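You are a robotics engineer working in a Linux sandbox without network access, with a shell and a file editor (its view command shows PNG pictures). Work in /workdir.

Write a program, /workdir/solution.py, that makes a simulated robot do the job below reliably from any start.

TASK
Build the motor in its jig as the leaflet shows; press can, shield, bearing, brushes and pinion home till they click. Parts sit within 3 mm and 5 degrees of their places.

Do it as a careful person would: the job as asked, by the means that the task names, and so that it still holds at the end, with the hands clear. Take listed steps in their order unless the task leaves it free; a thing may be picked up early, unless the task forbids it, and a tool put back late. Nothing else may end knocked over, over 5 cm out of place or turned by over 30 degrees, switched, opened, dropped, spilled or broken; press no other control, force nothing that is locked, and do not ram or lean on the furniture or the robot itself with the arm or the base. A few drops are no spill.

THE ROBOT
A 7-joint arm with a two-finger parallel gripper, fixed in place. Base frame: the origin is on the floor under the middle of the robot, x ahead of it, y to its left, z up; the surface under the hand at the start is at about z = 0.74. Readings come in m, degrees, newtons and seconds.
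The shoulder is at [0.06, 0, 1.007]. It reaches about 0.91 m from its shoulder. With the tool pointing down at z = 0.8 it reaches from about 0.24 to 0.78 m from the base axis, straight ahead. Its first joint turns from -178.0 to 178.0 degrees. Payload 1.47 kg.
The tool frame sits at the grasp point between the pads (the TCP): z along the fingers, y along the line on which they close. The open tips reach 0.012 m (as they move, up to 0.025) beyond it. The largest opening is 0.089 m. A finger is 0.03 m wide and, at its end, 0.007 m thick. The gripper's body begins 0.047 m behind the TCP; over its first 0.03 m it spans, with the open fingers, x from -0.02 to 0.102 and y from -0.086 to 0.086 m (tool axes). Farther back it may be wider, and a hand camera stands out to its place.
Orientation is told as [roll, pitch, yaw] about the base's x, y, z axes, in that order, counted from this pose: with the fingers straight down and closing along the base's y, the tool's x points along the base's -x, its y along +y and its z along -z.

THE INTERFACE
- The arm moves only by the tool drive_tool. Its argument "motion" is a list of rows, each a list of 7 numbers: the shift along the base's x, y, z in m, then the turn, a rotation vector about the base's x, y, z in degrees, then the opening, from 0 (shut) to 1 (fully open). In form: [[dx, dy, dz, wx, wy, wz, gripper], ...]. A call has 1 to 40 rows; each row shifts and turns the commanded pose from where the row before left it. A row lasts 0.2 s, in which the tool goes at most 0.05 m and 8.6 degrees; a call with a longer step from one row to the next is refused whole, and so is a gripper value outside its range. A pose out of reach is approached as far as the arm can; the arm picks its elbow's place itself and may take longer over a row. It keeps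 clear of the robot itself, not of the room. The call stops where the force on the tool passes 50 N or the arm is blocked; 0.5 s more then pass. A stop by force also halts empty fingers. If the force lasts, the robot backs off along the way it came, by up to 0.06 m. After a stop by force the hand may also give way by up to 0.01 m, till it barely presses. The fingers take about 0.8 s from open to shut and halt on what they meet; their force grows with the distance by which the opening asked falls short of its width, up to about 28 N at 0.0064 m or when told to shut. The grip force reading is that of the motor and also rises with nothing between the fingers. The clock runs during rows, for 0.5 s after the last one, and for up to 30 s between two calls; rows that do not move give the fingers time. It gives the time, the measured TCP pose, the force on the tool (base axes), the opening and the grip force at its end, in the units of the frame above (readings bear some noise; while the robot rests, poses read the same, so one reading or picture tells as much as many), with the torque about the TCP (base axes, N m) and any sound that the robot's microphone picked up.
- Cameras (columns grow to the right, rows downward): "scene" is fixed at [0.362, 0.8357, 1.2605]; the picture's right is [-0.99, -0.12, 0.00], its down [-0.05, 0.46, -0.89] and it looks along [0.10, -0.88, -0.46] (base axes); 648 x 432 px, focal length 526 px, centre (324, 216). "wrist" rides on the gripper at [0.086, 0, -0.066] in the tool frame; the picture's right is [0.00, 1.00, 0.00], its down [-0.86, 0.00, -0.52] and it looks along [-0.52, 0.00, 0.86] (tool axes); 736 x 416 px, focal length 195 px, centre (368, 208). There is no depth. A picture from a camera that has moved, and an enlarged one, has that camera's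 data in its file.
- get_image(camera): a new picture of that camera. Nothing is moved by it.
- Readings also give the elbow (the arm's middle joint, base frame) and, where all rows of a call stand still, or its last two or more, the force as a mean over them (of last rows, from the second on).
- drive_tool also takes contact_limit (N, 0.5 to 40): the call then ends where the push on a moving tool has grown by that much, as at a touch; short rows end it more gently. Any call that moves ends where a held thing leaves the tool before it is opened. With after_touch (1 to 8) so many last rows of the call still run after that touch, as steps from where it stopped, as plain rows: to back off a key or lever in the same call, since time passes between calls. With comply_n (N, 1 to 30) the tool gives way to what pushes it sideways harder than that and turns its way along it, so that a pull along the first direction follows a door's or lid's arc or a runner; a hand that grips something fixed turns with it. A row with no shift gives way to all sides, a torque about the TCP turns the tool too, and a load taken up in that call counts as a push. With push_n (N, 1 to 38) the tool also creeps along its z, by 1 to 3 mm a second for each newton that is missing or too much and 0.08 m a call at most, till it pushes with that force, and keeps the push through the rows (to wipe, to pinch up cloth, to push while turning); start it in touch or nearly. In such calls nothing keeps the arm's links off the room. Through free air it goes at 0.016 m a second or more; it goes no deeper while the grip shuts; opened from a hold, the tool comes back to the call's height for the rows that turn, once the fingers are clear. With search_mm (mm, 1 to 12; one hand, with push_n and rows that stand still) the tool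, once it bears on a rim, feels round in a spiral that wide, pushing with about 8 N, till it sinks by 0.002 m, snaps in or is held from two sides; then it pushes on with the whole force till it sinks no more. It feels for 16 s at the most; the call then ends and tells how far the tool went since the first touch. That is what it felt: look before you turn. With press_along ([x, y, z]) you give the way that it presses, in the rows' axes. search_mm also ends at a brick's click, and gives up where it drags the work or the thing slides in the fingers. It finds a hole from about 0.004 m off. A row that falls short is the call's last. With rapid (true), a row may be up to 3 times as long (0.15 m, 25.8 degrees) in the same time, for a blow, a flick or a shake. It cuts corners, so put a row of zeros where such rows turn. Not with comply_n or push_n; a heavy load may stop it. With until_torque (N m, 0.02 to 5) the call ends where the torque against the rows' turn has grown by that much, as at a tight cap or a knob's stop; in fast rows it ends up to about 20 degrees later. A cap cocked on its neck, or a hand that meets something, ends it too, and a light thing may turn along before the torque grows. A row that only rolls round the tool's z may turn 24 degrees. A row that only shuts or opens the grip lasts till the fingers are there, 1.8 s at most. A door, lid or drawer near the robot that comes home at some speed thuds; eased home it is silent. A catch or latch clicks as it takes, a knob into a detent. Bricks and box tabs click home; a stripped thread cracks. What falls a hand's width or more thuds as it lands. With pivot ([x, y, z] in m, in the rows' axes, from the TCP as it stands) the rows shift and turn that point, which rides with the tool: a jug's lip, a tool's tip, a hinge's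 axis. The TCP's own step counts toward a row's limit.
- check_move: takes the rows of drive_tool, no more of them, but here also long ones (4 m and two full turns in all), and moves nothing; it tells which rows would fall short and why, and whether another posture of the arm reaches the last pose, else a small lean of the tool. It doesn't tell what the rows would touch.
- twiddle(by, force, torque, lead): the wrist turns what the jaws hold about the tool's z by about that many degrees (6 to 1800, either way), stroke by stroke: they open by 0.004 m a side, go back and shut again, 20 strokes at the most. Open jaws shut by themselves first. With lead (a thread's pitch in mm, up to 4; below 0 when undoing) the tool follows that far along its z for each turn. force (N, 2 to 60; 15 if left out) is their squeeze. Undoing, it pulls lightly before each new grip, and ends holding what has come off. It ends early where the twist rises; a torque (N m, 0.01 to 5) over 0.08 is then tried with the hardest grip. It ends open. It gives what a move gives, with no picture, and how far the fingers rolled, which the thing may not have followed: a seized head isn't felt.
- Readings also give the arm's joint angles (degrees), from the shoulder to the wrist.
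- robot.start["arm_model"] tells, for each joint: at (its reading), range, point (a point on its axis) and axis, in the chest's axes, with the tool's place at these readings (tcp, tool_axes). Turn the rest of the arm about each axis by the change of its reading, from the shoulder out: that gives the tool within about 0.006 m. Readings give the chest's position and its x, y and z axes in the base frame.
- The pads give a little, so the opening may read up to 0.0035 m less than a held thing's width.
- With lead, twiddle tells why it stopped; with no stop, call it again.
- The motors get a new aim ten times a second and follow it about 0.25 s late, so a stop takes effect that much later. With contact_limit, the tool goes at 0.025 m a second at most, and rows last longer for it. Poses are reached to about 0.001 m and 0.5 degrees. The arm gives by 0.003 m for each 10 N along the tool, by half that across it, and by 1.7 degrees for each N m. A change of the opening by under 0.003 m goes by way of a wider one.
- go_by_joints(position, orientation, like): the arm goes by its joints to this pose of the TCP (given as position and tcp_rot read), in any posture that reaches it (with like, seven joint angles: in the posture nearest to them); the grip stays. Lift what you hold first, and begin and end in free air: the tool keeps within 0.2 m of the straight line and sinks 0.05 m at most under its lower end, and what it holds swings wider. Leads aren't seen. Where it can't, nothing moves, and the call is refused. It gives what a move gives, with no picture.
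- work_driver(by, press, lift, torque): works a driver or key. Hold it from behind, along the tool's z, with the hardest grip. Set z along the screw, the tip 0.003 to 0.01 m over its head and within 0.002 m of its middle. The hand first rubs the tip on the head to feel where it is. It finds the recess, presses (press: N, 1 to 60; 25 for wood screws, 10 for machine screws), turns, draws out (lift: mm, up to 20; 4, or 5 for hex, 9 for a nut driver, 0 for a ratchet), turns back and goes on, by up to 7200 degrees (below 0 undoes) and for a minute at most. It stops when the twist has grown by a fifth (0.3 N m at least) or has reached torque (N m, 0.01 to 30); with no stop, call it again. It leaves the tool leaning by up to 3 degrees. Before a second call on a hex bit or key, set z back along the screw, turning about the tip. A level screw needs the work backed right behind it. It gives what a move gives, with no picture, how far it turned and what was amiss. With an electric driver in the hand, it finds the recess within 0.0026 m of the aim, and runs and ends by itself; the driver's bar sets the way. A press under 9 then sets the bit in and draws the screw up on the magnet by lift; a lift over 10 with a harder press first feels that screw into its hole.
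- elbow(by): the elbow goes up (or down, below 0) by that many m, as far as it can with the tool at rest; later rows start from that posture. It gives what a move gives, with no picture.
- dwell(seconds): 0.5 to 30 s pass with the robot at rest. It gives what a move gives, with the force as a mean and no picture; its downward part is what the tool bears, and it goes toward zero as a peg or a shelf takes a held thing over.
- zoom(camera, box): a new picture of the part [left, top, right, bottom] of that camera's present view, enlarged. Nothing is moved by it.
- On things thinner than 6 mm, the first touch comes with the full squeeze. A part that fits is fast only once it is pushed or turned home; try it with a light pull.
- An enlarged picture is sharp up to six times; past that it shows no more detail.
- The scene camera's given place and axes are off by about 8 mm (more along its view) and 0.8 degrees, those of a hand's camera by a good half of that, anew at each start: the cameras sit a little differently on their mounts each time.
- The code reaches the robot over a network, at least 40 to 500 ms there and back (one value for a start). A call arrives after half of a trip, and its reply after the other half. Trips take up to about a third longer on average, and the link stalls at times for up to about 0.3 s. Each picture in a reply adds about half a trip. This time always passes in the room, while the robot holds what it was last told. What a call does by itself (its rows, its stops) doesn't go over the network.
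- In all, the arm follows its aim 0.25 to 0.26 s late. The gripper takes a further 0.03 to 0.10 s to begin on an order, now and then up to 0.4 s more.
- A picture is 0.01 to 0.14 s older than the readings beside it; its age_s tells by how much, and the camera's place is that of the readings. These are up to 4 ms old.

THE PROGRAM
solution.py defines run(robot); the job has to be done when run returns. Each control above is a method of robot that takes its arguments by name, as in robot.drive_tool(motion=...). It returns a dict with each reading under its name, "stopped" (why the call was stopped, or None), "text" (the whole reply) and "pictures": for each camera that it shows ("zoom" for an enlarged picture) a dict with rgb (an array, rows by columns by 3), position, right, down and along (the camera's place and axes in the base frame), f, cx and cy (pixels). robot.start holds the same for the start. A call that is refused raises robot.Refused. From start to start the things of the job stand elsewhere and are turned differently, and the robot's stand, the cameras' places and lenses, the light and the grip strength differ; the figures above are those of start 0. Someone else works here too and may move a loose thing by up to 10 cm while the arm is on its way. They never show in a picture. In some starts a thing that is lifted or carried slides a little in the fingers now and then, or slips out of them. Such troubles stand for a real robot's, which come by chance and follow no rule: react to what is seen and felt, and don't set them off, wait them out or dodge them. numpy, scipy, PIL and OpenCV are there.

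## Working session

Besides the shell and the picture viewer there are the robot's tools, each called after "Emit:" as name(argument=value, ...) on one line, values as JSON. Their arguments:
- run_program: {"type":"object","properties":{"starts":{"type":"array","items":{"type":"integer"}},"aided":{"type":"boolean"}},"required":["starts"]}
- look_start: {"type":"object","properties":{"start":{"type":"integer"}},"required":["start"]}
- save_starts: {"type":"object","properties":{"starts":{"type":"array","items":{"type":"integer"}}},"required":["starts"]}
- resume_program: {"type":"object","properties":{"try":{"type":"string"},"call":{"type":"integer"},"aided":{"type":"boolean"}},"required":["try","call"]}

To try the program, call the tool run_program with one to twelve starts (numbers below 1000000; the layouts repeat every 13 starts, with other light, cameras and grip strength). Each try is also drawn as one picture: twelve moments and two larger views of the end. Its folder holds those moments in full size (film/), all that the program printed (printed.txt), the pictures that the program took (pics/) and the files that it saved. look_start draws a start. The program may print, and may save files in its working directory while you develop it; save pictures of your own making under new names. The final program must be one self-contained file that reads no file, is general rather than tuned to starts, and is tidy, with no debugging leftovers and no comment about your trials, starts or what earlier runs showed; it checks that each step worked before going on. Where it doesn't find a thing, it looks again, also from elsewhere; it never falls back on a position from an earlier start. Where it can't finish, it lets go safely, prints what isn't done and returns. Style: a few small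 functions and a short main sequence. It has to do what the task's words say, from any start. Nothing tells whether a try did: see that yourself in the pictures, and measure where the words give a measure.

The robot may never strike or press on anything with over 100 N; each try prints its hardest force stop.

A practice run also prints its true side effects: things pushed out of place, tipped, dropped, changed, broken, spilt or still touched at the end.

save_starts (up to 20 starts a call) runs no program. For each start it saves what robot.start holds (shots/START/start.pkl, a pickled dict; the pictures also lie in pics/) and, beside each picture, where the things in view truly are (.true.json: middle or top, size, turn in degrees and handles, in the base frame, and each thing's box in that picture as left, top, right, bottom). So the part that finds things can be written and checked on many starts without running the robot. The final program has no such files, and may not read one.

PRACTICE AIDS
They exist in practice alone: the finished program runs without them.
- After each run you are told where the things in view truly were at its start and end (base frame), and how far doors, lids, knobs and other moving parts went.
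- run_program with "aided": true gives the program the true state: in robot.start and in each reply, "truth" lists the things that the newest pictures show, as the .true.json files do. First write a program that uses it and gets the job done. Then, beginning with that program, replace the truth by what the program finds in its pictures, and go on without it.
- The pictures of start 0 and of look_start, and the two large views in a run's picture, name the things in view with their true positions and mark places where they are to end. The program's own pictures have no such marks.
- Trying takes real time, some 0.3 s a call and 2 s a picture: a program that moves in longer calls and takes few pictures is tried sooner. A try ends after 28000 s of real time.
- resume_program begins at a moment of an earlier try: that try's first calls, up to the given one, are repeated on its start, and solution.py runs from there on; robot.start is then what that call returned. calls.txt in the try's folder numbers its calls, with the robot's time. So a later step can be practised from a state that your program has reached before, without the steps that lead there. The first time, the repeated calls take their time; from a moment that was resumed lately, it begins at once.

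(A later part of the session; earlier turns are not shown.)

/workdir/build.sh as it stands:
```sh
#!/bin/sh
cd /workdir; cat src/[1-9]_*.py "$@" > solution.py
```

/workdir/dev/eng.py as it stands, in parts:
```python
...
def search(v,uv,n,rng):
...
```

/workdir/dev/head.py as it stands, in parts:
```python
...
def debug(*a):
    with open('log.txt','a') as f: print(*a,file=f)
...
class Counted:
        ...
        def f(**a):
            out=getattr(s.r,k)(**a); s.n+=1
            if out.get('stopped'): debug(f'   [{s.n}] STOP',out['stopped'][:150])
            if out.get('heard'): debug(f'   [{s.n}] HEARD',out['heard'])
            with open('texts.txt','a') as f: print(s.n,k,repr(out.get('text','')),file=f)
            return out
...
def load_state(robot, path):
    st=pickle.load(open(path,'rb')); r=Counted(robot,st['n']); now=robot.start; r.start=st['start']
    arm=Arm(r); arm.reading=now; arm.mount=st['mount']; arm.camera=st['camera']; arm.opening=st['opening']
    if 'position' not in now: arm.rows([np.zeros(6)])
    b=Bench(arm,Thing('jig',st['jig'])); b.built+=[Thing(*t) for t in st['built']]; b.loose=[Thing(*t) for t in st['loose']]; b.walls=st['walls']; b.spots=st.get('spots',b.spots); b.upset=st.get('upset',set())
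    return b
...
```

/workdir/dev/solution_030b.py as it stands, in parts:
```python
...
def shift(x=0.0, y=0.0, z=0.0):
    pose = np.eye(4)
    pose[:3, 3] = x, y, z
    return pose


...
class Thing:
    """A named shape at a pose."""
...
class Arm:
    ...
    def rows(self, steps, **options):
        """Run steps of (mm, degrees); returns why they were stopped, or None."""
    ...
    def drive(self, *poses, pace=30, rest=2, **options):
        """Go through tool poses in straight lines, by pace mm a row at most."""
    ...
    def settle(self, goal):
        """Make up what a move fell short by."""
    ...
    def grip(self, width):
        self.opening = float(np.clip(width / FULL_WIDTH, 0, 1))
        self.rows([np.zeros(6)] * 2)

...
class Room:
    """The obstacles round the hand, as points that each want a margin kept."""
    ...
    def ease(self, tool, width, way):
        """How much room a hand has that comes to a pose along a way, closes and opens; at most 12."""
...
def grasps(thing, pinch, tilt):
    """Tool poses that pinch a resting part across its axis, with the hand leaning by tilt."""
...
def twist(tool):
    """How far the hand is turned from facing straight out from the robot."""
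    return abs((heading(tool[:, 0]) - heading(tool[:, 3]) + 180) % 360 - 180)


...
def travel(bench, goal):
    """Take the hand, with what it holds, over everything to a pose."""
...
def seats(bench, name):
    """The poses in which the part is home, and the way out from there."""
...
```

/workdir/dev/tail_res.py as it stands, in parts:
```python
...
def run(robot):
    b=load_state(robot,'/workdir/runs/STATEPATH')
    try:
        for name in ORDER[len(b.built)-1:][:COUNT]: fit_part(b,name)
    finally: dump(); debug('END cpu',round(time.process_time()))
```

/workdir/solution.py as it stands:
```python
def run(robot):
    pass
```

```bash
cd /workdir && sed -n '199,200p' runs/030_start29/texts.txt; python3 dev/summ.py 030 026 | cut -c1-900
```

```text
199 drive_tool "clock: 406.9\nposition: [0.5936, 0.152, 0.9087]\ntcp_rot: [0.5, 14.2, -164.8]\nwrist_force: [-0.4, -0.3, 0.5]\nft_torque: [-0.03, 0.03, -0.02]\nwidth: 0.0134\ngrasp_force: 27.5\njoint angles: [8.4, 10.8, 7.9, 118.4, -3.6, 36.8, 3.5]\nelbow: [0.1627, 0.0243, 1.2844]\njoints allow a turn about the tool's z of: [180.0, -210.0]\nchest position: [0.0, 0.0001, 1.007]\nchest axes: [[1.0, 0.0, 0.0], [0.0, 1.0, 0.0], [0.0, 0.0, 1.0]]\nstopped in row 10: the force on the tool changed by as much as was asked; the commanded pose now lies on the row's line, as far along as the tool got"
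200 drive_tool "clock: 425.9\nposition: [0.5942, 0.152, 0.8825]\ntcp_rot: [0.6, 14.8, -164.4]\nwrist_force: [-0.9, 0.0, 7.3]\nmean force: [-1.35, -0.62, 7.11]\nft_torque: [0.06, 0.03, 0.02]\nwidth: 0.0134\ngrasp_force: 27.8\njoint angles: [8.5, 13.1, 7.7, 120.4, -4.5, 31.9, 3.8]\nelbow: [0.1792, 0.0235, 1.2825]\njoints allow a turn about the tool's z of: [180.0, -210.0]\nthe tool went since the first touch: [0.0007, 0.0001, -0.0021]\nchest position: [-0.0002, 0.0001, 1.007]\nchest axes: [[1.0, 0.0, 0.0002], [0.0, 1.0, 0.0], [-0.0002, 0.0, 1.0]]\nheard: pop"
030_start27 | cap@49 p1.1 | armature@70 !!the armature is no longer where it was [661, 252, 827] | armature@77 t45 p-0.3 | brush@100 *snap p1.0 | brush@119 *snap p-0.7 | can@142 p1.8 *snap T-0.2 | spacer@170 t15 p-0.0 | shield@191 p2.2 *snap+pop T-0.1 | bearing@218 *snap p0.5 | pinion@237 *snap p0.0 END cpu 27

030_start28 | cap@50 p5.5 T-0.3 | armature@79 t45 p-0.6 | brush@98 *snap p0.1 | brush@118 *snap p-0.9 | can@137 *snap p0.0 | spacer@164 t15 p-0.5 | shield@183 t15 *snap p-0.5 | bearing@206 *snap p-0.3 | pinion@229 *snap p0.0 END cpu 25

030_start29 | cap@49 p-0.2 | armature@75 MOVE:armature !!the armature is no longer where it was [674, 188, 822] | armature@84 t45 p0.1 | brush@109 *snap p1.1 | brush@128 *snap p-1.7 | can@152 t15 *snap p-0.3 | spacer@177 t15 p24.4 *pop F-1.8 | shield@202 *snap p-0.4 | bearing@225 *snap p-0.1 | pinion@245 *snap p0.2 END cpu 31

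030_start30 | cap@49 p0.1 | armature@74 t45 p17.2 F1.4 | brush@96 *snap p0.6 | brush@121 *snap p-0.2 | can@142 *snap p-0.1 | spacer@166 t15 p-0.4 | shield@185 *snap+pop p0.1 | bearing@208 *snap p-1.0 | pinion@231 *snap p-0.6 END cpu 25

030_start31 | cap@60 MOVE:armature | cap@77 p0.2 | armature@101 MOVE:armature | armature@119 t40 p1.0 | brush@143 *snap p0.8 | brush@166 *snap p-1.0 | can@190 t15 p1.4 *snap T-0.1 | spacer@214 t15 p-0.1 | shield@236 p2.8 *snap+pop T-0.1 | bearing@266 *snap p-0.3 | pinion@284 *snap p0.5 END cpu 54

030_start33 | cap@49 p6.3 T-0.2 | armature@82 t45 p-0.3 | brush@105 *snap p0.8 | brush@129 *snap p-0.8 | can@153 t15 *snap p0.6 | spacer@181 t15 p0.2 | shield@201 p0.8 *snap+pop T-0.5 | bearing@235 *snap p-0.1 | pinion@257 *snap p0.1 END cpu 26

030_start34 | cap@48 p5.4 T0.1 | armature@81 MOVE:armature | armature@98 !!the armature is no longer where it was [359, 296, 827] | armature@106 t45 p0.2 | brush@125 *snap p0.6 | brush@151 p1.2 *snap T-1.3 | can@181 *snap p-0.1 | spacer@205 t15 p-0.4 | shield@224 *snap p-0.3 | bearing@248 *pop p5.0 *snap T0.0 | pinion@276 *snap p-0.5 END cpu 29

030_start35 | cap@50 p6.3 T-0.1 | armature@84 t45 p-0.2 | brush@107 *snap p1.0 | brush@126 *snap p-0.9 | can@148 p1.0 *snap T-0.5 | spacer@179 t15 p-0.4 | shield@196 t15 p1.9 *snap+pop T-0.4 | bearing@226 *snap p-0.4 | pinion@252 *snap p-0.5 END cpu 23

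030_start36 | cap@51 p-0.3 | armature@75 MOVE:armature t15 | armature@94 t40 !!a move was stopped in row 10: the held thing left the tool; the comman[479, 422, 883] | armature@111 t45 p-0.3 | brush@131 *snap p0.3 | brush@152 *snap p-1.4 | can@175 *snap p-0.5 | spacer@198 t15 p-0.6 | shield@219 *snap p-0.7 | bearing@239 *snap+pop p-0.8 | pinion@258 *snap p0.6 END cpu 31

030_start37 | cap@48 !!the cap is no longer where it was [408, 100, 829] | cap@57 p-0.0 | armature@80 t40 p-0.3 | brush@105 *snap p-0.2 | brush@126 *snap p-1.4 | can@150 *snap p-0.3 | spacer@173 t15 p-0.8 | shield@195 *snap p-0.3 | bearing@220 *snap p-0.6 | pinion@240 *snap p0.3 END cpu 24

030_start38 | cap@49 p0.4 | armature@76 MOVE:armature !!a move was stopped in row 14: the held thing left the tool; the comman[463, 312, 851] | armature@96 MOVE:armature t15 | armature@114 t40 slid[0.6, 0.3, -3.4, -0.3, -0.2, 0.0] p-2.9 !!a move was stopped in row 7: the held thing left the tool; the command[543, 232, 868] | armature@138 seat?0.64 T-0.7 | brush@150 !!the brush is no longer where it was [480, -32, 803] | brush@159 p-11.7 *snap F1.6 | brush@185 *snap p-0.3 | can@214 t15 *snap p0.3 | spacer@240 t15 p-0.2 | shield@260 *snap p0.1 | bearing@281 *pop p5.0 *snap T0.0 | pinion@311 *snap p0.2 END cpu 44

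030_start45 | cap@48 p6.2 T-0.4 | armature@73 MOVE:armature t31 | armature@89 t45 p-0.1 | brush@113 *snap p1.8 | brush@137 *snap p-0.6 | can@159 slid[-0.1, -0.4, -3.8, 0.1, 0.2, -0.0] *snap p-0.1 | spacer@183 t15 p-0.1 | shield@206 !!the shield is no longer where it was [401, 102, 805] | shield@215 *thud !!a move was stopped in row 12: the held thing left the tool; the comman[467, 249, 912] | shield@235 p1.9 *snap+pop T-0.3 | bearing@265 *snap p0.2 | pinion@289 *snap p0.5 END cpu 33

026_start20 | cap@44 p-0.0 | armature@70 t45 p-0.4 | brush@94 !!a move was stopped in row 7: the held thing left the tool; the command[556, 77, 846] | brush@111 *snap p0.1 | brush@133 *snap p-1.6 | can@155 t15 *snap p-0.3 | spacer@182 t15 p-0.4 | shield@206 p1.8 *snap+pop T-0.8 | bearing@236 seat?0.82 p5.0 *snap T-0.6 | pinion@270 seat?0.85 *snap p-0.1 END cpu 22

026_start21 | cap@45 p0.4 | armature@67 MOVE:armature | armature@86 t45 p0.0 | brush@109 *snap p0.4 | brush@132 *snap p-1.0 | can@150 *snap p-0.3 | spacer@171 t15 p-0.0 | shield@190 *snap+pop p-0.8 | bearing@210 *snap p-0.1 | pinion@229 p12.9 *snap F-1.3 END cpu 23

026_start22 | cap@46 p0.1 | armature@65 t45 p-0.0 | brush@83 *snap p0.8 | brush@102 *snap p-1.8 | can@121 *snap p0.0 | spacer@147 t15 p-0.6 | shield@166 t15 *snap p-0.1 | bearing@185 *snap+pop p0.4 | pinion@205 *snap p0.0 END cpu 21

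026_start23 | cap@44 p5.9 T1.9 | armature@71 seat?0.83 MOVE:armature t15 | armature@97 t40 p1.0 | brush@116 *snap p1.7 | brush@140 *snap p-1.7 | can@162 p1.7 *snap T1.6 | spacer@191 seat?0.77 t15 p0.5 | shield@218 p1.8 *snap+pop T1.6 | bearing@242 seat?0.86 p0.5 *snap T1.6 | pinion@274 seat?0.83 *snap p0.4 END cpu 25

026_start24 | cap@45 !!the cap is no longer where it was [405, 102, 830] | cap@53 !!a move was stopped in row 7: the held thing left the tool; the command[419, 61, 847] | cap@72 p0.2 | armature@97 t40 p0.0 | brush@117 *snap p0.6 | brush@140 *snap p-1.7 | can@166 *thud !!a move was stopped in row 14: the held thing left the tool; the comman[636, 329, 919] | can@189 slid[-0.0, 0.2, -3.7, 0.0, -0.4, -0.2] *snap p0.1 | spacer@213 t15 *thud !!a move was stopped in row 13: the held thing left the tool; the comman[564, 417, 888] | spacer@228 t15 p-1.0 | shield@253 p1.7 *snap+pop T-0.3 | bearing@281 seat?0.83 p4.2 *snap T-0.2 | pinion@311 seat?0.83 *snap p-0.3 END cpu 27

026_start25 | cap@46 p1.5 | armature@71 MOVE:armature | armature@89 t40 p0.1 | brush@110 *snap p1.3 | brush@131 *snap p-1.5 | can@157 t15 *snap p-0.3 | spacer@181 t15 p-0.2 | shield@203 p2.8 *snap+pop T0.2 | bearing@235 seat?0.8 *snap p-0.1 | pinion@263 *snap p-0.1 END cpu 26

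026_start26 | cap@44 p0.4 | armature@63 MOVE:armature t15 | armature@77 t40 p-0.1 | brush@100 !!the brush is no longer where it was [484, -42, 803] | brush@107 p-11.2 *snap F2.5 T0.5 | brush@132 *snap p-1.7 | can@151 *snap p-0.3 | spacer@177 t15 p-0.1 | shield@198 p1.9 *snap+pop T-0.4 | bearing@224 seat?0.83 p4.4 *snap T-0.4 | pinion@258 seat?0.8 *snap p-0.3 END cpu 26

026_start32 | cap@44 p-0.4 | armature@71 MOVE:armature t31 | armature@90 !!the armature is no longer where it was [664, 160, 826] | armature@99 t45 p-0.4 | brush@123 *snap p0.3 | brush@145 *snap p-1.3 | can@167 !!it cannot be seen which way the can faces [590, 380, 888] | can@177 !!it cannot be seen which way the can faces [590, 380, 890] | can@186 !!it cannot be seen which way the can faces [592, 379, 890] | can@195 !!it cannot be seen which way the can faces [592, 379, 888] | can@204 !!it cannot be seen which way the can faces [591, 379, 889] | can@213 !!it cannot be seen which way the can faces [590, 379, 889] | can@222 !!it cannot be seen which way the can faces [591, 380, 890] | can@231 !!it cannot be seen which way the can faces [590, 380, 890] | can@240 !!it cannot be seen which way the can faces [590, 379, 891] | can@249 !!it cannot be seen which way the can faces [590, 379, 889]
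```

```bash
cd /workdir && for s in 29 27 34 36 28; do tail -1 runs/030_start$s/calls.txt | cut -c1-100; ls runs/030_start$s | grep state | sort -t_ -k2 -n | tail -1; done; python3 - <<'E'
import re
for l in open('/workdir/runs/030_start28/texts.txt'):
    m=re.search(r'mean force: \[(.*?)\]',l); w=re.search(r'width: ([\d.]+)',l); g=re.search(r'grasp_force: ([\d.]+)',l); p=re.search(r'position: \[(.*?)\]',l)
    if m and float(g[1])>15 and float(p[1].split(',')[2])>.83: print(l.split()[0],w[1],m[1],p[1])
E
grep -l pop runs/02[0-5]*/log.txt runs/01*/log.txt; grep -h -i 'pull' runs/02[0-5]*/log.txt | head -20
```

```text
268 560.2 s drive_tool
state_245.pkl
259 498.1 s drive_tool
state_237.pkl
299 529.8 s drive_tool
state_276.pkl
283 555.2 s drive_tool
state_258.pkl
253 521.2 s drive_tool
state_229.pkl
47 0.0001 0.1, 0.03, 0.29 0.3911, 0.3198, 1.0454
53 0.0001 -0.05, -0.04, -0.09 0.6234, -0.0102, 1.0455
55 0.0001 -0.1, 0.26, -0.1 0.6673, 0.0156, 0.879
90 0.0371 0.1, -0.05, -3.65 0.5989, 0.1417, 0.8943
92 0.0371 0.19, 0.3, -3.83 0.5982, 0.141, 0.8783
93 0.0371 0.17, 0.1, -3.76 0.5993, 0.1411, 0.8808
94 0.0371 -0.11, -0.07, -3.79 0.599, 0.1408, 0.8795
155 0.0569 -0.38, 0.18, -3.49 0.5898, 0.1495, 0.9639
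157 0.0569 0.14, 0.21, -4.11 0.5898, 0.1494, 0.9518
158 0.0569 0.14, -0.04, -3.53 0.5902, 0.1506, 0.951
159 0.0569 -0.41, 0.09, -3.74 0.589, 0.1503, 0.9506
160 0.0569 -0.17, 0.11, -3.31 0.5899, 0.1501, 0.9509
175 0.014 0.06, -0.03, -0.4 0.5928, 0.1501, 0.9442
177 0.014 0.39, -0.13, -0.14 0.5922, 0.1499, 0.9291
178 0.014 -0.08, 0.01, -0.32 0.5915, 0.1509, 0.9282
179 0.014 0.13, 0.19, -0.32 0.592, 0.15, 0.9293
199 0.0568 -0.26, 0.01, -0.6 0.5919, 0.1506, 0.9449
201 0.0568 0.32, 0.01, -0.85 0.5924, 0.1508, 0.9291
202 0.0568 -0.11, -0.03, -0.79 0.5914, 0.1506, 0.9301
220 0.0219 -0.05, 0.1, -0.29 0.5896, 0.151, 0.9476
222 0.0219 0.45, -0.02, -0.11 0.5884, 0.1494, 0.9303
223 0.0219 -0.2, 0.01, 0.1 0.5906, 0.1504, 0.9334
224 0.0219 0.19, -0.1, -0.08 0.5907, 0.1501, 0.9325
225 0.0219 -0.28, 0.13, -0.38 0.5898, 0.1499, 0.9324
243 0.0189 -0.09, -0.06, -0.2 0.5884, 0.1505, 0.9412
245 0.0189 0.22, -0.47, -0.38 0.5905, 0.1496, 0.9286
246 0.0189 0.05, -0.11, -0.54 0.5903, 0.1503, 0.9276
247 0.0189 -0.06, 0.12, -0.29 0.5894, 0.15, 0.9288
248 0.0189 0.05, 0.04, -0.48 0.5895, 0.1501, 0.9278
runs/021_start15/log.txt
runs/021_start16/log.txt
runs/021_start17/log.txt
runs/019_start5/log.txt
PULL bearing 22.1
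PULL shield 57.1
PULL can 56.9
PULL bearing 21.9
PULL shield 56.7
PULL shield 56.9
PULL can 56.5
```

```bash
cd /workdir && for f in $(grep -l PULL runs/*/log.txt); do echo == $f; grep -A9 PULL $f | cut -c1-160; done | head -120; ls dev
```

```text
== runs/020_start5/log.txt
PULL bearing 22.1
   [-0.1  0.   0. ] [ 0.5   0.03 -1.86]
   [-0.2  0.   0.3] [ 0.3  -0.4  -4.65]
   [-0.2  0.   1.9] [ 0.01 -0.16 -4.5 ]
   [-0.2  0.   1.9] [-0.11  0.02 -4.87]
   [0.1 0.3 3.3] [ 0.07  0.34 -4.15]
   [0.  0.4 4.8] [-0.4   0.2  -4.53]
PULL shield 57.1
   [-0.1  0.1  0.2] [ 0.03 -0.25 -0.15]
   [ 0.3 -0.3  0.3] [-1.08  0.65 -2.31]
   [ 0.2 -0.3  2.1] [-0.7   0.16 -4.16]
   [ 0.  -0.3  2.7] [-0.26  0.07 -4.84]
   [ 0.2 -0.1  3.9] [-0.53  0.26 -4.91]
   [0.4 0.1 5.3] [-0.14 -0.17 -4.97]
PULL can 56.9
   [-0.1  0.   0.1] [0.22 0.1  0.9 ]
   [-0.3  0.   0.2] [ 0.12 -0.43 -2.05]
   [-1.   0.   1.4] [ 1.52 -0.68 -4.8 ]
   [-0.9  0.5  2.8] [ 0.6  -0.4  -4.63]
   [-0.9  0.4  3.1] [-0.16 -0.2  -4.8 ]
   [-1.1  0.2  4.5] [-0.33 -0.59 -4.58]
PULL bearing 21.9
   [-0.1 -0.1  0.1] [ 0.33  0.16 -2.06]
   [-0.2 -0.1  0.3] [ 0.36 -0.2  -4.29]
   [0.2 0.  1.3] [-0.16  0.04 -4.65]
   [ 0.2 -0.2  2.6] [ 0.08 -0.08 -4.77]
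   [ 0.1 -0.1  4.2] [ 0.31  0.04 -4.67]
PULL shield 56.7
   [-0.2  0.   0.1] [ 0.85  0.29 -2.09]
   [-0.3  0.2  0.4] [ 0.17  0.15 -4.68]
   [-0.1 -0.1  1.2] [-0.97  0.24 -4.82]
   [0.2 0.1 2.9] [-0.27 -0.01 -4.37]
   [1.5 0.1 3.4] [-0.74  0.12 -4.2 ]
   [1.5 0.3 4.4] [-0.32  0.11 -4.56]
== runs/022_start17/log.txt
PULL shield 56.9
   [ 0.1 -0.5  0.1] [ 0.15  0.53 -2.12]
   [ 0.1 -0.5  0.1] [ 0.32 -0.71 -2.84]
   [-0.1 -0.4  1.1] [ 0.13  0.01 -3.39]
   [-0.2 -0.5  1.6] [ 0.46  0.33 -4.29]
   [ 0.  -0.2  2.5] [-0.1  -0.21 -4.33]
   [-0.1 -0.2  4. ] [ 0.03  0.08 -4.26]
   [-0.4 -0.2  5.1] [-0.07  0.19 -4.38]
PULL can 56.5
   [ 0.  -0.1  0.2] [ 0.99  0.34 -0.31]
   [ 0.1 -0.1  1.2] [ 0.24 -0.32 -2.08]
   [-0.2 -0.1  2.8] [ 0.14  0.01 -3.78]
   [-0.3 -0.3  3.5] [ 0.3   0.06 -4.3 ]
   [ 0.  -0.3  5.2] [-0.26  0.31 -4.48]
common.py
data.py
ed.py
eng.py
head.py
kin.py
m1.pkl
m_jig.py
m_jig2.py
m_p2.py
m_p3.py
m_parts.py
off.py
par10.pkl
show.py
solution_030.py
solution_030b.py
src_ctx3
summ.py
t1.py
t10.py
t11.py
t12.py
t13.py
t2.py
t3.py
t4.py
t5.py
t6.py
t7.py
t8.py
t9.py
t_hand.py
tail_full.py
tail_res.py
tail_survey.py
tail_x.py
tri0.py
x_common.py
x_pull.py
```

```bash
cd /workdir && cat dev/x_pull.py && cat > dev/tail_pull.py <<'E'

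def pull(b,name,pinch,dz=12):
    arm=b.arm; part=Thing(name,seats(b,name)[0][0]); room=Room(b,*[t for t in b.built[1:]])
    tool=min(grasps(part,pinch,0),key=twist)
    arm.span=pinch.width; arm.grip(pinch.width+PLAY); travel(b,shift(z=70)@tool); arm.drive(tool,pace=8); arm.settle(tool); arm.grip(0)
    print('PULL',name,arm.width)
    for k in range(4):
        st=arm.rows([np.array([0,0,dz/4,0,0,0.])]+[np.zeros(6)]*4)
        print('  ',gap(tool,arm.tool)[:3],np.array(arm.reading['mean force']),arm.reading.get('heard'),st)
def run(robot):
    b=load_state(robot,'/workdir/runs/STATEPATH')
    b.built+=[Thing(n,seats(b,n)[0][0]) for n in ORDER[len(b.built)-1:]]
    pull(b,'shield',Pinch(9.3,56.9,3.8))
E
sed -i 's#STATEPATH#030_start28/state_229.pkl#' dev/tail_pull.py; ./build.sh dev/head.py dev/tail_pull.py
```

```text
def pull(b,name,limit=14,steps=14):
    arm=b.arm; part=[t for t in b.built if t.name==name][-1]
    b.built.remove(part); b.loose.append(part)
    way=seats(b,name)[1]; u=way/norm(way)
    tool=min(grasps(part,12 if name=='brush' else 0,*PINCHES[name][0],WIDTHS[name]),key=lambda t:abs((heading(t[:,0])-heading(t[:,3])+180)%360-180)+1000*(arm.chain.solve(t) is None))
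    arm.grip(WIDTHS[name]+PLAY); travel(b,shift(z=30)@tool); arm.drive(tool,pace=4); arm.settle(tool); f0=F(arm); arm.grip(0); t0=arm.tool
    debug('PULL',name,arm.width)
    for k in range(steps):
        st=arm.rows([np.r_[u*1.0,0,0,0]]+[np.zeros(6)]*2); f=np.array(arm.reading.get('mean force',F(arm)))
        debug('  ',gap(t0,arm.tool)[:3],f)
        if st or -f@u>limit or gap(t0,arm.tool)[:3]@u>4: break
    arm.drive(t0,pace=1,contact_limit=30); arm.grip(WIDTHS[name]+PLAY); arm.drive(shift(z=60)@arm.tool)
    b.loose.remove(part); b.built.append(part)
```

Emit:
resume_program(try="030_start28", call=253)

```text
start 28: the program ran to its end; ended at 542 s after 11 calls; force stops 0; side effects: dc shield is still touched; picture: runs/032_start28/film.png
truly, at the start (base frame, m): brush end cap middle [0.692, -0.01, 0.76], turned -114.0 degrees; wound armature middle [0.487, 0.035, 0.759], turned 6.0 degrees; brass spacer middle [0.532, 0.259, 0.745], turned 142.0 degrees; motor can middle [0.74, 0.126, 0.77], turned -125.0 degrees; front shield middle [0.73, 0.261, 0.749], turned -64.0 degrees; front bearing middle [0.466, -0.069, 0.745], turned 83.0 degrees; brush cartridge middle [0.62, 0.051, 0.747], turned -10.0 degrees; brush cartridge middle [0.616, -0.052, 0.747], turned -23.0 degrees; motor pinion middle [0.605, -0.002, 0.748], turned 84.0 degrees; armature stand middle [0.59, 0.385, 0.756], turned -90.0 degrees
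truly, at the end (base frame, m): brush end cap middle [0.59, 0.15, 0.78], turned 90.0 degrees; wound armature middle [0.59, 0.15, 0.832], turned -135.0 degrees; motor can middle [0.59, 0.15, 0.824], turned -90.0 degrees; front shield middle [0.59, 0.15, 0.868], turned 0.0 degrees; front bearing middle [0.59, 0.15, 0.877], turned -172.0 degrees; brush cartridge middle [0.59, 0.181, 0.783], turned -180.0 degrees; brush cartridge middle [0.59, 0.12, 0.783], turned 0.0 degrees; motor pinion middle [0.59, 0.15, 0.891], turned 122.0 degrees; armature stand middle [0.59, 0.385, 0.756], turned -90.0 degrees; leaflet middle [0.908, 0.128, 0.873], turned -92.0 degrees
PULL shield 57.0
   [-0.19 -0.09  0.31] [-0.54 -1.44 -6.22] None None
   [0.51 0.41 5.21] [-0.5   0.02 -6.26] pop None
   [-0.39  0.11  6.81] [ 0.26  0.25 -5.27] None None
   [-0.39  0.01  9.81] [ 0.08  0.16 -4.92] None None
```

```bash
cd /workdir && sed -i 's#030_start28/state_229.pkl#030_start27/state_237.pkl#' dev/tail_pull.py; ./build.sh dev/head.py dev/tail_pull.py; grep -n -B12 -A6 'pop' runs/030_start27/log.txt | cut -c1-150; grep -n 'pop' runs/030_start27/texts.txt | cut -c1-260
```

```text
143-push 8 False [-0.2   1.12 -0.04 -0.21 -0.38  0.27] [0.2, 0.3, 0.5]
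144-STATE shield 191 t 365.6 cpu 24
145-confirm shield 0.78 [-0.01  0.96 -0.08 -0.02  0.04  0.  ]
146-study shield -128 0 19.3
147-confirm shield 0.78 [ 0.02  0.03 -0.04 -0.    0.02  0.  ]
148-confirm shield 0.81 [-0.62  0.3   0.13  0.01  0.03  0.04]
149-grip shield 56.6 tilt 0 [ 0.28 -0.37  0.03 -0.1  -0.33  0.04]
150-sight shield 0.69 [-0.1  -0.01 -0.05 -0.06 -0.12 -0.06] 0.69 [-0.22 -0.05 -0.15 -0.1  -0.02 -0.07]
151-hover [-0.01  0.01  0.33 -0.07 -0.37  0.09]
152-   [210] STOP stopped in row 15: the force on the tool changed by as much as was asked; the commanded pose now lies on the row's line, as far alon
153-push 8 False [0.29 0.11 2.23 0.07 0.29 0.09] [-1.5, -1.2, 0.2]
154-   [217] STOP stopped in row 21: the force on the tool changed by as much as was asked; the commanded pose now lies on the row's line, as far alon
155:   [217] HEARD snap, pop
156-push 15 False [ 1.16  0.24 -0.14 -0.03  0.1   0.09] [0.0, -0.5, 1.7]
157-STATE bearing 218 t 426.1 cpu 26
158-confirm bearing 0.87 [-0.04  1.04 -0.03 -0.03  0.01 -0.  ]
159-grip bearing 22.1 tilt 0 [ 0.13 -0.28 -0.38  0.13  0.09 -0.1 ]
160-sight bearing 0.79 [-0.19  0.22  0.84  0.05 -0.6  -0.  ] 0.8 [-0.73  0.03  0.29 -0.1  -0.26 -0.  ]
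161-hover [ 0.28 -0.28  0.32  0.11  0.32 -0.21]
217:217 drive_tool "clock: 423.8\nposition: [0.5409, 0.1499, 0.8934]\ntcp_rot: [0.0, -0.1, -164.9]\nwrist_force: [0.0, -0.5, 1.7]\nft_torque: [0.02, 0.01, 0.03]\nwidth: 0.0177\ngrasp_force: 0.0\njoint angles: [9.4, 11.2, 8.4, 115.9, -2.1, 53.2, 3.7]\nelbow: [0
```

Emit:
resume_program(try="030_start27", call=259)

```text
start 27: the program ran to its end; ended at 517 s after 11 calls; force stops 0; side effects: dc shield is still touched; picture: runs/033_start27/film.png
truly, at the start (base frame, m): brush end cap middle [0.457, 0.281, 0.76], turned -123.0 degrees; wound armature middle [0.662, 0.245, 0.759], turned -165.0 degrees; brass spacer middle [0.506, -0.155, 0.745], turned 3.0 degrees; motor can middle [0.425, 0.067, 0.77], turned 136.0 degrees; front shield middle [0.675, 0.088, 0.749], turned -140.0 degrees; front bearing middle [0.381, 0.174, 0.745], turned -145.0 degrees; brush cartridge middle [0.607, 0.007, 0.747], turned 13.0 degrees; brush cartridge middle [0.586, -0.087, 0.747], turned -2.0 degrees; motor pinion middle [0.547, 0.045, 0.748], turned 100.0 degrees
truly, at the end (base frame, m): brush end cap middle [0.54, 0.15, 0.78], turned 90.0 degrees; motor can middle [0.54, 0.15, 0.833], turned -90.0 degrees; front shield middle [0.54, 0.15, 0.867], turned -90.0 degrees; front bearing middle [0.54, 0.15, 0.877], turned -39.0 degrees; brush cartridge middle [0.54, 0.18, 0.783], turned -180.0 degrees; brush cartridge middle [0.54, 0.119, 0.783], turned 0.0 degrees; motor pinion middle [0.54, 0.15, 0.89], turned 60.0 degrees; armature stand middle [0.54, 0.385, 0.756], turned -90.0 degrees; leaflet middle [0.899, 0.017, 0.873], turned -86.0 degrees
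PULL shield 57.0
   [0.56 0.05 1.61] [ 0.12  0.34 -4.28] None None
   [0.26 0.05 5.01] [ 0.45  0.31 -4.33] None None
   [0.26 0.05 6.21] [ 0.03  0.21 -8.72] None None
   [0.26 0.15 9.11] [ 0.17  0.17 -8.79] None None
```

```bash
cd /workdir && cat > dev/x_lib.py <<'E'

def creep(arm,home,out,start,step=0.3,limit=20,n=60,tag='',after=0):
    k=None
    for i in range(n):
        st=arm.rows([np.r_[-out*step,0,0,0]]+[np.zeros(6)]*2); f=np.array(arm.reading['mean force']); g=gap(home,arm.tool)
        h=arm.reading.get('heard')
        debug(tag,i,g[:3],f,np.array(arm.reading['ft_torque']),h or '')
        if st or f@out>limit: break
def pull(b,name,pinch,dz=12,back=False):
    arm=b.arm; part=Thing(name,seats(b,name)[0][0])
    tool=min(grasps(part,pinch,0),key=twist)
    arm.span=pinch.width; arm.grip(pinch.width+PLAY); travel(b,shift(z=70)@tool); arm.drive(tool,pace=8); arm.settle(tool); arm.grip(0)
    debug('PULL',name,arm.width)
    for k in range(int(dz/.5)):
        st=arm.rows([np.array([0,0,.5,0,0,0.])]+[np.zeros(6)]*2)
        debug('  ',gap(tool,arm.tool)[:3],np.array(arm.reading['mean force']),arm.reading.get('heard') or '')
    return tool
def tamp_pose(bench,part):
    room,way=Room(bench),seats(bench,part.name)[1]; tips=TAMPS[part.name]
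    return max(grasps(part, tips, 0), key=lambda tool: min(room.ease(tool, tips.width, way), 8) - twist(tool) / 30)
E
cat > dev/tail_x.py <<'E'
def run(robot):
    b=load_state(robot,'/workdir/runs/030_start27/state_191.pkl'); arm=b.arm
    part=Thing('shield',seats(b,'shield')[0][0]); home=tamp_pose(b,part)
    arm.grip(18); travel(b,shift(z=30)@home); arm.settle(shift(z=30)@home); arm.drive(shift(z=4)@home,pace=3)
    creep(arm,home,UP,4,limit=25)
    arm.drive(shift(z=30)@home)
    b.built.append(part)
    pull(b,'shield',Pinch(9.3,56.9,3.8),dz=6)
E
./build.sh dev/head.py dev/x_lib.py dev/tail_x.py; sed -n '205,218p' runs/030_start27/texts.txt | cut -c1-200
```

```text
205 drive_tool "clock: 395.2\nposition: [0.675, 0.0875, 0.7671]\ntcp_rot: [-0.1, 0.3, 144.8]\nwrist_force: [0.1, 0.1, 0.0]\nmean force: [0.11, 0.21, 0.1]\nft_torque: [0.0, 0.02, -0.02]\nwidth: 0.0566\
206 drive_tool "clock: 398.7\nposition: [0.5392, 0.1487, 0.9412]\ntcp_rot: [-0.4, 0.1, -164.9]\nwrist_force: [0.6, -0.2, -0.8]\nmean force: [-0.25, 0.26, -0.66]\nft_torque: [-0.04, 0.02, -0.01]\nwidth
207 zoom '3.59 times; it has an f, cx and cy of its own'
208 drive_tool "clock: 400.4\nposition: [0.5403, 0.1497, 0.9267]\ntcp_rot: [-0.1, 0.6, -164.9]\nwrist_force: [0.1, -1.3, -0.3]\nmean force: [-0.22, 0.12, -0.63]\nft_torque: [0.01, 0.02, -0.05]\nwidth:
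209 drive_tool "clock: 403.7\nposition: [0.5411, 0.1505, 0.8886]\ntcp_rot: [-0.4, 0.0, -164.9]\nwrist_force: [0.2, 0.6, -1.0]\nft_torque: [0.01, 0.02, -0.02]\nwidth: 0.0566\ngrasp_force: 27.7\njoint a
210 drive_tool "clock: 407.3\nposition: [0.5406, 0.1498, 0.8786]\ntcp_rot: [-0.4, 0.0, -164.9]\nwrist_force: [-1.5, -1.2, 0.2]\nft_torque: [0.02, 0.01, -0.03]\nwidth: 0.0566\ngrasp_force: 27.8\njoint 
211 drive_tool "clock: 408.6\nposition: [0.5416, 0.1505, 0.8783]\ntcp_rot: [-0.4, 0.0, -164.9]\nwrist_force: [-0.3, 0.2, -1.2]\nmean force: [-0.2, 0.17, 0.14]\nft_torque: [0.01, 0.0, 0.0]\nwidth: 0.06
212 drive_tool "clock: 410.4\nposition: [0.5412, 0.1504, 0.9182]\ntcp_rot: [-0.4, 0.0, -164.9]\nwrist_force: [-0.3, 0.1, 0.8]\nmean force: [-0.03, -0.27, -0.04]\nft_torque: [-0.02, 0.01, 0.0]\nwidth: 
213 drive_tool "clock: 412.0\nposition: [0.5412, 0.1503, 0.9181]\ntcp_rot: [-0.4, 0.0, -164.9]\nwrist_force: [1.2, 0.5, 0.3]\nmean force: [-0.09, -0.2, -0.04]\nft_torque: [0.02, 0.0, 0.01]\nwidth: 0.0
214 drive_tool "clock: 413.7\nposition: [0.5389, 0.1502, 0.952]\ntcp_rot: [0.1, 0.0, -165.4]\nwrist_force: [-0.2, -0.1, -0.8]\nmean force: [0.04, -0.32, 0.08]\nft_torque: [-0.02, 0.01, 0.05]\nwidth: 0
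215 drive_tool "clock: 415.1\nposition: [0.5399, 0.1494, 0.952]\ntcp_rot: [0.1, 0.0, -164.9]\nwrist_force: [0.2, 0.3, 0.6]\nmean force: [-0.09, 0.21, 0.03]\nft_torque: [-0.02, 0.0, 0.03]\nwidth: 0.017
216 drive_tool "clock: 418.9\nposition: [0.5406, 0.1494, 0.905]\ntcp_rot: [0.1, 0.0, -164.9]\nwrist_force: [-0.8, -0.1, -0.8]\nft_torque: [-0.04, 0.03, -0.01]\nwidth: 0.0177\ngrasp_force: 0.0\njoint a
217 drive_tool "clock: 423.8\nposition: [0.5409, 0.1499, 0.8934]\ntcp_rot: [0.0, -0.1, -164.9]\nwrist_force: [0.0, -0.5, 1.7]\nft_torque: [0.02, 0.01, 0.03]\nwidth: 0.0177\ngrasp_force: 0.0\njoint ang
218 drive_tool "clock: 426.1\nposition: [0.5401, 0.1504, 0.9516]\ntcp_rot: [0.1, 0.1, -164.9]\nwrist_force: [0.3, 0.5, 0.0]\nmean force: [-0.14, -0.12, -0.24]\nft_torque: [-0.02, -0.02, 0.0]\nwidth: 0
```

Emit:
resume_program(try="030_start27", call=212)

```text
start 27: the program ran to its end; ended at 523 s after 84 calls; force stops 0; side effects: dc shield is still touched; picture: runs/034_start27/film.png
truly, at the start (base frame, m): brush end cap middle [0.457, 0.281, 0.76], turned -123.0 degrees; wound armature middle [0.662, 0.245, 0.759], turned -165.0 degrees; brass spacer middle [0.506, -0.155, 0.745], turned 3.0 degrees; motor can middle [0.425, 0.067, 0.77], turned 136.0 degrees; front shield middle [0.675, 0.088, 0.749], turned -140.0 degrees; front bearing middle [0.381, 0.174, 0.745], turned -145.0 degrees; brush cartridge middle [0.607, 0.007, 0.747], turned 13.0 degrees; brush cartridge middle [0.586, -0.087, 0.747], turned -2.0 degrees; motor pinion middle [0.547, 0.045, 0.748], turned 100.0 degrees
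truly, at the end (base frame, m): brush end cap middle [0.54, 0.15, 0.78], turned 90.0 degrees; wound armature middle [0.54, 0.15, 0.827], turned -172.0 degrees; brass spacer middle [0.54, 0.15, 0.857], turned 92.0 degrees; motor can middle [0.54, 0.15, 0.829], turned -90.0 degrees; front shield middle [0.54, 0.15, 0.863], turned -89.0 degrees; front bearing middle [0.381, 0.174, 0.745], turned -145.0 degrees; brush cartridge middle [0.54, 0.181, 0.783], turned -180.0 degrees; brush cartridge middle [0.54, 0.119, 0.783], turned 0.0 degrees; motor pinion middle [0.547, 0.045, 0.748], turned 100.0 degrees; armature stand middle [0.54, 0.385, 0.756], turned -90.0 degrees; leaflet middle [0.899, 0.017, 0.873], turned -86.0 degrees
```

```bash
cd /workdir && cat $(ls -d runs/* | tail -1)/log.txt
```

```text
 0 [0.36 0.24 4.26] [ 0.29 -0.03  0.25] [-0.02  0.    0.  ] 
 1 [0.36 0.24 4.26] [ 0.1  -0.14  0.05] [0.   0.02 0.  ] 
 2 [0.56 0.04 3.16] [0.19 0.39 0.2 ] [ 0.03 -0.01 -0.02] 
 3 [0.56 0.04 3.26] [-0.06 -0.2   0.03] [ 0.03 -0.01  0.  ] 
 4 [0.56 0.04 3.26] [-0.11  0.3  -0.07] [ 0.01 -0.02  0.01] 
 5 [0.36 0.04 2.26] [ 0.21  0.11 -0.1 ] [-0.02 -0.01 -0.01] 
 6 [0.36 0.04 2.36] [-0.25 -0.11 -0.16] [ 0.   -0.03 -0.02] 
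 7 [0.36 0.04 2.36] [-0.24  0.29  0.18] [ 0.   -0.01  0.  ] 
 8 [0.76 0.14 1.16] [ 0.07  0.16 -0.05] [-0.01 -0.01 -0.02] 
 9 [0.76 0.14 1.26] [ 0.31 -0.51 -0.09] [ 0.02 -0.01  0.  ] 
 10 [0.76 0.14 1.26] [ 0.09 -0.02  0.34] [ 0.   -0.03 -0.05] 
 11 [0.76 0.14 1.26] [0.06 0.31 0.11] [0.   0.02 0.02] 
 12 [0.86 0.24 0.96] [0.49 0.08 1.9 ] [ 0.06 -0.01  0.03] 
 13 [0.76 0.14 0.96] [ 0.13 -0.08  2.01] [0.01 0.   0.02] 
 14 [1.26 0.14 0.76] [-1.13 -0.28  2.58] [ 0.02  0.04 -0.04] 
 15 [1.36 0.04 0.76] [-1.22  0.12  2.35] [ 0.    0.04 -0.01] 
 16 [1.36 0.14 0.66] [-1.31 -0.26  4.  ] [0.   0.07 0.  ] 
 17 [1.36 0.24 0.66] [-1.18 -0.36  4.21] [ 0.    0.05 -0.02] 
 18 [1.36 0.24 0.66] [-1.13 -0.07  4.14] [-0.02  0.05  0.01] 
   [217] HEARD snap
 19 [ 0.96 -0.06  0.06] [-1.05  0.62  4.38] [ 0.01  0.04 -0.03] snap
 20 [ 1.06 -0.16  0.06] [-1.04  0.92  4.17] [ 0.03  0.06 -0.04] 
 21 [ 1.06 -0.16  0.06] [-0.87  0.51  4.44] [ 0.04  0.04 -0.01] 
 22 [ 1.06 -0.06  0.06] [-1.85 -0.38  5.89] [ 0.01  0.08 -0.02] 
 23 [ 1.06 -0.06  0.06] [-1.83 -0.21  5.85] [0.01 0.07 0.03] 
 24 [ 1.16 -0.06  0.06] [-1.87 -0.54  5.92] [ 0.03  0.11 -0.02] 
 25 [ 1.16 -0.06  0.06] [-1.55 -0.23  6.35] [-0.03  0.08  0.04] 
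 26 [ 1.16 -0.16  0.06] [-1.97  0.52  7.8 ] [0.01 0.11 0.01] 
 27 [ 1.16 -0.16  0.06] [-2.01  0.58  7.24] [0.   0.12 0.  ] 
 28 [ 1.26 -0.06  0.06] [-3.26 -0.83  9.22] [0.01 0.14 0.  ] 
 29 [1.36 0.04 0.06] [-3.39 -1.21  9.29] [-0.01  0.12  0.04] 
 30 [1.46 0.04 0.06] [-3.35 -1.24  9.11] [0.01 0.14 0.01] 
 31 [1.46 0.04 0.06] [-2.63 -0.84  9.05] [0.03 0.15 0.02] 
 32 [1.46 0.04 0.06] [-2.73 -1.06  9.09] [0.03 0.15 0.01] 
 33 [ 1.56 -0.16 -0.24] [-3.71  0.02 11.16] [0.   0.14 0.03] 
 34 [ 1.56 -0.16 -0.24] [-3.84 -0.11 10.98] [0.02 0.16 0.02] 
 35 [ 1.56 -0.16 -0.24] [-3.71 -0.29 10.58] [0.04 0.16 0.01] 
   [234] HEARD pop
 36 [ 1.76  0.04 -0.34] [-4.75 -1.35 12.4 ] [-0.03  0.18  0.  ] pop
 37 [ 1.66 -0.06 -0.34] [-2.78 -0.33 11.97] [0.01 0.17 0.  ] 
 38 [ 1.66 -0.06 -0.34] [-2.59 -0.69 11.87] [ 0.04  0.14 -0.06] 
 39 [ 1.76  0.04 -0.34] [-2.17 -0.02 11.4 ] [ 0.01  0.14 -0.01] 
 40 [ 1.86  0.04 -0.34] [-5.07 -0.78 13.72] [-0.02  0.22  0.  ] 
 41 [ 1.86  0.04 -0.34] [-5.13 -0.42 14.28] [ 0.02  0.23 -0.07] 
 42 [ 1.86  0.04 -0.34] [-5.1  -0.3  14.08] [ 0.02  0.21 -0.03] 
 43 [ 1.86  0.04 -0.34] [-4.33 -1.15 15.24] [-0.01  0.2  -0.01] 
 44 [ 1.86  0.04 -0.34] [-4.3  -0.99 15.19] [-0.03  0.22  0.  ] 
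 45 [ 1.86  0.04 -0.34] [-4.4  -0.68 15.16] [-0.02  0.18  0.01] 
 46 [ 1.86  0.04 -0.34] [-4.14 -0.86 15.01] [0.01 0.19 0.  ] 
 47 [ 1.86  0.14 -0.34] [-5.13 -1.14 16.64] [-0.03  0.21 -0.01] 
 48 [ 1.86  0.14 -0.34] [-5.05 -0.76 17.01] [-0.04  0.25 -0.03] 
 49 [ 1.96  0.24 -0.34] [-5.66 -1.31 18.46] [-0.03  0.27  0.  ] 
 50 [ 1.96  0.24 -0.34] [-5.78 -1.16 18.55] [-0.03  0.26 -0.03] 
 51 [ 1.96  0.24 -0.34] [-5.42 -1.46 18.35] [-0.07  0.27 -0.08] 
 52 [ 2.06  0.34 -0.34] [-5.59 -1.12 18.54] [-0.02  0.24 -0.01] 
 53 [ 2.06  0.34 -0.34] [-6.75 -1.46 20.41] [-0.04  0.27 -0.01] 
 54 [ 2.06  0.34 -0.34] [-6.57 -1.52 20.32] [-0.04  0.3  -0.01] 
 55 [ 1.96  0.54 -0.24] [-6.64 -1.23 20.31] [-0.02  0.28  0.02] 
 56 [ 2.06  0.54 -0.24] [-7.21 -1.85 21.95] [-0.05  0.35  0.02] 
 57 [ 2.06  0.54 -0.24] [-7.29 -1.91 21.8 ] [-0.07  0.3   0.01] 
 58 [ 2.06  0.54 -0.24] [-7.35 -1.38 21.91] [-0.07  0.35 -0.02] 
 59 [ 2.06  0.64 -0.24] [-7.29 -1.77 21.57] [-0.1   0.28 -0.03] 
PULL shield 56.5
   [-0.24  0.15  0.41] [-0.17  0.12 -0.03] 
   [-0.24  0.15  0.41] [ 0.67 -0.06 -2.06] 
   [-0.24  0.15  0.41] [ 0.19  0.21 -2.79] 
   [0.16 0.25 2.11] [-0.05 -0.03 -3.86] 
   [0.06 0.15 1.81] [ 0.01 -0.21 -2.76] 
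   [-0.14  0.05  2.21] [ 0.02 -0.22 -3.88] 
   [-0.04  0.15  2.51] [ 0.04  0.23 -4.4 ] 
   [-0.14  0.25  3.01] [ 0.08  0.12 -4.46] 
   [-0.14  0.25  3.51] [ 0.1  -0.12 -4.01] 
   [-0.24  0.25  4.21] [-0.39 -0.03 -4.08] 
   [-0.34  0.25  4.11] [ 0.03 -0.14 -4.02] 
   [-0.14  0.15  5.11] [ 0.11  0.29 -4.23] 
```

```bash
cd /workdir; tail -1 runs/034_start27/calls.txt; cat >> dev/x_lib.py <<'E'
def gentle(arm,home,out,limit=12,n=40,step=0.5,gain=0.15,tag='g',stop=True):
    f=np.zeros(3); tare=None
    for i in range(n):
        side=f-(f@out)*out
        st=arm.rows([np.r_[-out*step+gain*side,0,0,0]]+[np.zeros(6)]*2); f=np.array(arm.reading['mean force']); g=gap(home,arm.tool)
        h=arm.reading.get('heard')
        debug(tag,i,g,f,np.array(arm.reading['ft_torque']),h or '')
        if st or f@out>limit or (h and stop): break
E
cat > dev/tail_x.py <<'E'
def run(robot):
    b=load_state(robot,'/workdir/runs/030_start27/state_191.pkl'); arm=b.arm; arm.opening=0.
    home=shift(z=-5.1)@arm.tool
    gentle(arm,home,UP)
    for k in range(20):
        st=arm.rows([np.array([0,0,.5,0,0,0.])]+[np.zeros(6)]*2)
        debug('  ',gap(home,arm.tool)[:3],np.array(arm.reading['mean force']),arm.reading.get('heard') or '')
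E
./build.sh dev/head.py dev/x_lib.py dev/tail_x.py
```

```text
296 522.8 s drive_tool
```

Emit:
resume_program(try="034_start27", call=296)

```text
start 27: the program ran to its end; ended at 583 s after 47 calls; force stops 0; side effects: dc shield is still touched; picture: runs/035_start27/film.png
truly, at the start (base frame, m): brush end cap middle [0.457, 0.281, 0.76], turned -123.0 degrees; wound armature middle [0.662, 0.245, 0.759], turned -165.0 degrees; brass spacer middle [0.506, -0.155, 0.745], turned 3.0 degrees; motor can middle [0.425, 0.067, 0.77], turned 136.0 degrees; front shield middle [0.675, 0.088, 0.749], turned -140.0 degrees; front bearing middle [0.381, 0.174, 0.745], turned -145.0 degrees; brush cartridge middle [0.607, 0.007, 0.747], turned 13.0 degrees; brush cartridge middle [0.586, -0.087, 0.747], turned -2.0 degrees; motor pinion middle [0.547, 0.045, 0.748], turned 100.0 degrees
truly, at the end (base frame, m): brush end cap middle [0.54, 0.15, 0.78], turned 90.0 degrees; wound armature middle [0.54, 0.15, 0.827], turned -172.0 degrees; brass spacer middle [0.539, 0.15, 0.857], turned 92.0 degrees; motor can middle [0.539, 0.15, 0.825], turned -90.0 degrees; front shield middle [0.539, 0.15, 0.86], turned -89.0 degrees; front bearing middle [0.381, 0.174, 0.745], turned -145.0 degrees; brush cartridge middle [0.54, 0.18, 0.783], turned -180.0 degrees; brush cartridge middle [0.54, 0.119, 0.783], turned 0.0 degrees; motor pinion middle [0.547, 0.045, 0.748], turned 100.0 degrees; armature stand middle [0.54, 0.385, 0.756], turned -90.0 degrees; leaflet middle [0.899, 0.017, 0.873], turned -86.0 degrees
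```

```bash
cd /workdir && cat $(ls -d runs/* | tail -1)/log.txt
```

```text
g 0 [-0.3  0.2  4.4  0.   0.   0. ] [ 0.38  0.05 -4.8 ] [-0.01  0.    0.01] 
g 1 [-0.4  0.3  3.5  0.   0.   0. ] [-0.22 -0.03 -4.4 ] [ 0.01  0.02 -0.03] 
g 2 [-0.2  0.3  3.5  0.   0.   0. ] [ 0.19  0.08 -4.34] [-0.02  0.    0.01] 
g 3 [-0.5  0.2  2.6  0.   0.   0. ] [ 0.16 -0.37 -4.34] [ 0.03 -0.01 -0.03] 
g 4 [-0.5  0.2  2.2  0.   0.   0. ] [ 0.01 -0.17 -4.77] [0.01 0.01 0.  ] 
g 5 [-0.5  0.1  1.6  0.   0.   0. ] [-0.29 -0.03 -4.2 ] [-0.02 -0.01 -0.01] 
g 6 [-0.4  0.1  1.5  0.   0.   0. ] [-0.06  0.1  -3.86] [ 0.01 -0.06 -0.04] 
g 7 [-0.3  0.2  1.4  0.   0.   0. ] [-0.11 -0.19 -1.89] [-0.03 -0.02 -0.02] 
g 8 [-0.4   0.2   1.4   0.03 -0.1   0.  ] [ 0.27 -0.07 -0.64] [-0.02  0.    0.02] 
g 9 [-0.4  0.2  1.4  0.   0.   0. ] [ 0.47  0.32 -0.46] [ 0.04 -0.04  0.  ] 
g 10 [-0.3  0.2  1.2  0.   0.   0. ] [-0.16 -0.03  1.89] [0.01 0.   0.02] 
g 11 [-0.4   0.2   1.2   0.03 -0.1   0.  ] [ 0.12 -0.01  2.39] [-0.01  0.    0.04] 
g 12 [-0.2  0.1  0.6  0.   0.   0. ] [-0.25 -0.13  3.24] [-0.01  0.05 -0.01] 
g 13 [-0.1  0.1  0.6  0.   0.   0. ] [-0.24  0.05  3.38] [ 0.01  0.01 -0.03] 
g 14 [-0.3  0.3  0.2  0.  -0.  -0.1] [-1.19 -0.54  3.82] [-0.01 -0.01  0.  ] 
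g 15 [-0.3  0.3  0.2  0.  -0.  -0.1] [-1.3  -0.38  4.56] [-0.03  0.04  0.01] 
g 16 [-0.3  0.3  0.2  0.  -0.  -0.1] [-0.94 -0.4   4.7 ] [-0.01  0.02  0.04] 
g 17 [-0.3   0.2   0.2   0.12 -0.07 -0.  ] [-1.41  0.73  6.24] [-0.01  0.05 -0.03] 
g 18 [-0.3   0.2   0.2   0.12 -0.07 -0.  ] [-1.2   0.42  6.  ] [ 0.07  0.09 -0.07] 
g 19 [-0.3   0.2   0.2   0.12 -0.07 -0.  ] [-2.44  0.46  7.69] [ 0.05  0.09 -0.02] 
g 20 [-0.4   0.3   0.2   0.15 -0.17 -0.1 ] [-2.25 -1.3   9.65] [0.04 0.08 0.03] 
g 21 [-0.4   0.2   0.2   0.17 -0.26 -0.1 ] [-0.8   0.43  8.8 ] [ 0.06  0.07 -0.02] 
g 22 [-0.4   0.2   0.2   0.18 -0.26 -0.  ] [-2.11 -0.24 10.58] [0.04 0.06 0.  ] 
g 23 [-0.4   0.2   0.2   0.18 -0.26 -0.  ] [-2.22 -0.56 10.16] [0.   0.07 0.  ] 
g 24 [-0.5   0.2   0.1   0.2  -0.36  0.  ] [ 0.17 -0.42  9.75] [-0.03  0.02  0.01] 
g 25 [-0.5   0.2   0.1   0.13 -0.48  0.  ] [-0.94 -0.49 11.64] [0.01 0.04 0.03] 
g 26 [-0.5   0.2   0.1   0.13 -0.48  0.  ] [-1.59 -0.75 13.15] [-0.01  0.05 -0.02] 
   [-0.5  0.2  0.1] [-0.76 -0.71 11.37] 
   [-0.5  0.3  0.1] [-0.92 -0.7  11.49] 
   [-0.5  0.3  0.1] [ 0.27 -0.35  9.97] 
   [-0.5  0.3  0.1] [ 0.27 -0.24  9.59] 
   [-0.6  0.3  0.1] [ 0.81 -0.06  7.87] 
   [-0.6  0.3  0.1] [1.2  0.03 8.18] 
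   [-0.6  0.2  0.1] [2.09 0.4  6.41] 
   [-0.6  0.2  0.1] [1.76 0.31 6.12] 
   [-0.7  0.2  0.1] [3.02 0.67 4.32] 
   [-1.1  0.2  0.2] [3.14 0.64 2.42] 
   [-1.2  0.2  0.2] [2.99 0.73 2.67] 
   [-1.2  0.2  0.2] [2.69 1.22 1.48] 
   [-1.2  0.1  0.2] [2.43 1.02 1.69] 
   [-1.4  0.   0.2] [ 3.24  1.38 -0.15] 
   [-1.5 -0.1  0.2] [3.27 1.3  0.05] 
   [-1.5 -0.1  0.2] [2.98 1.32 0.07] 
   [-1.8 -0.4  0.2] [ 3.22  0.49 -1.13] 
   [-1.9 -0.4  0.2] [ 2.68  0.04 -1.43] 
   [-1.9 -0.5  0.3] [ 2.76  0.69 -2.46] 
   [-1.8 -0.2  1.4] [ 0.73  0.09 -4.35] 
```

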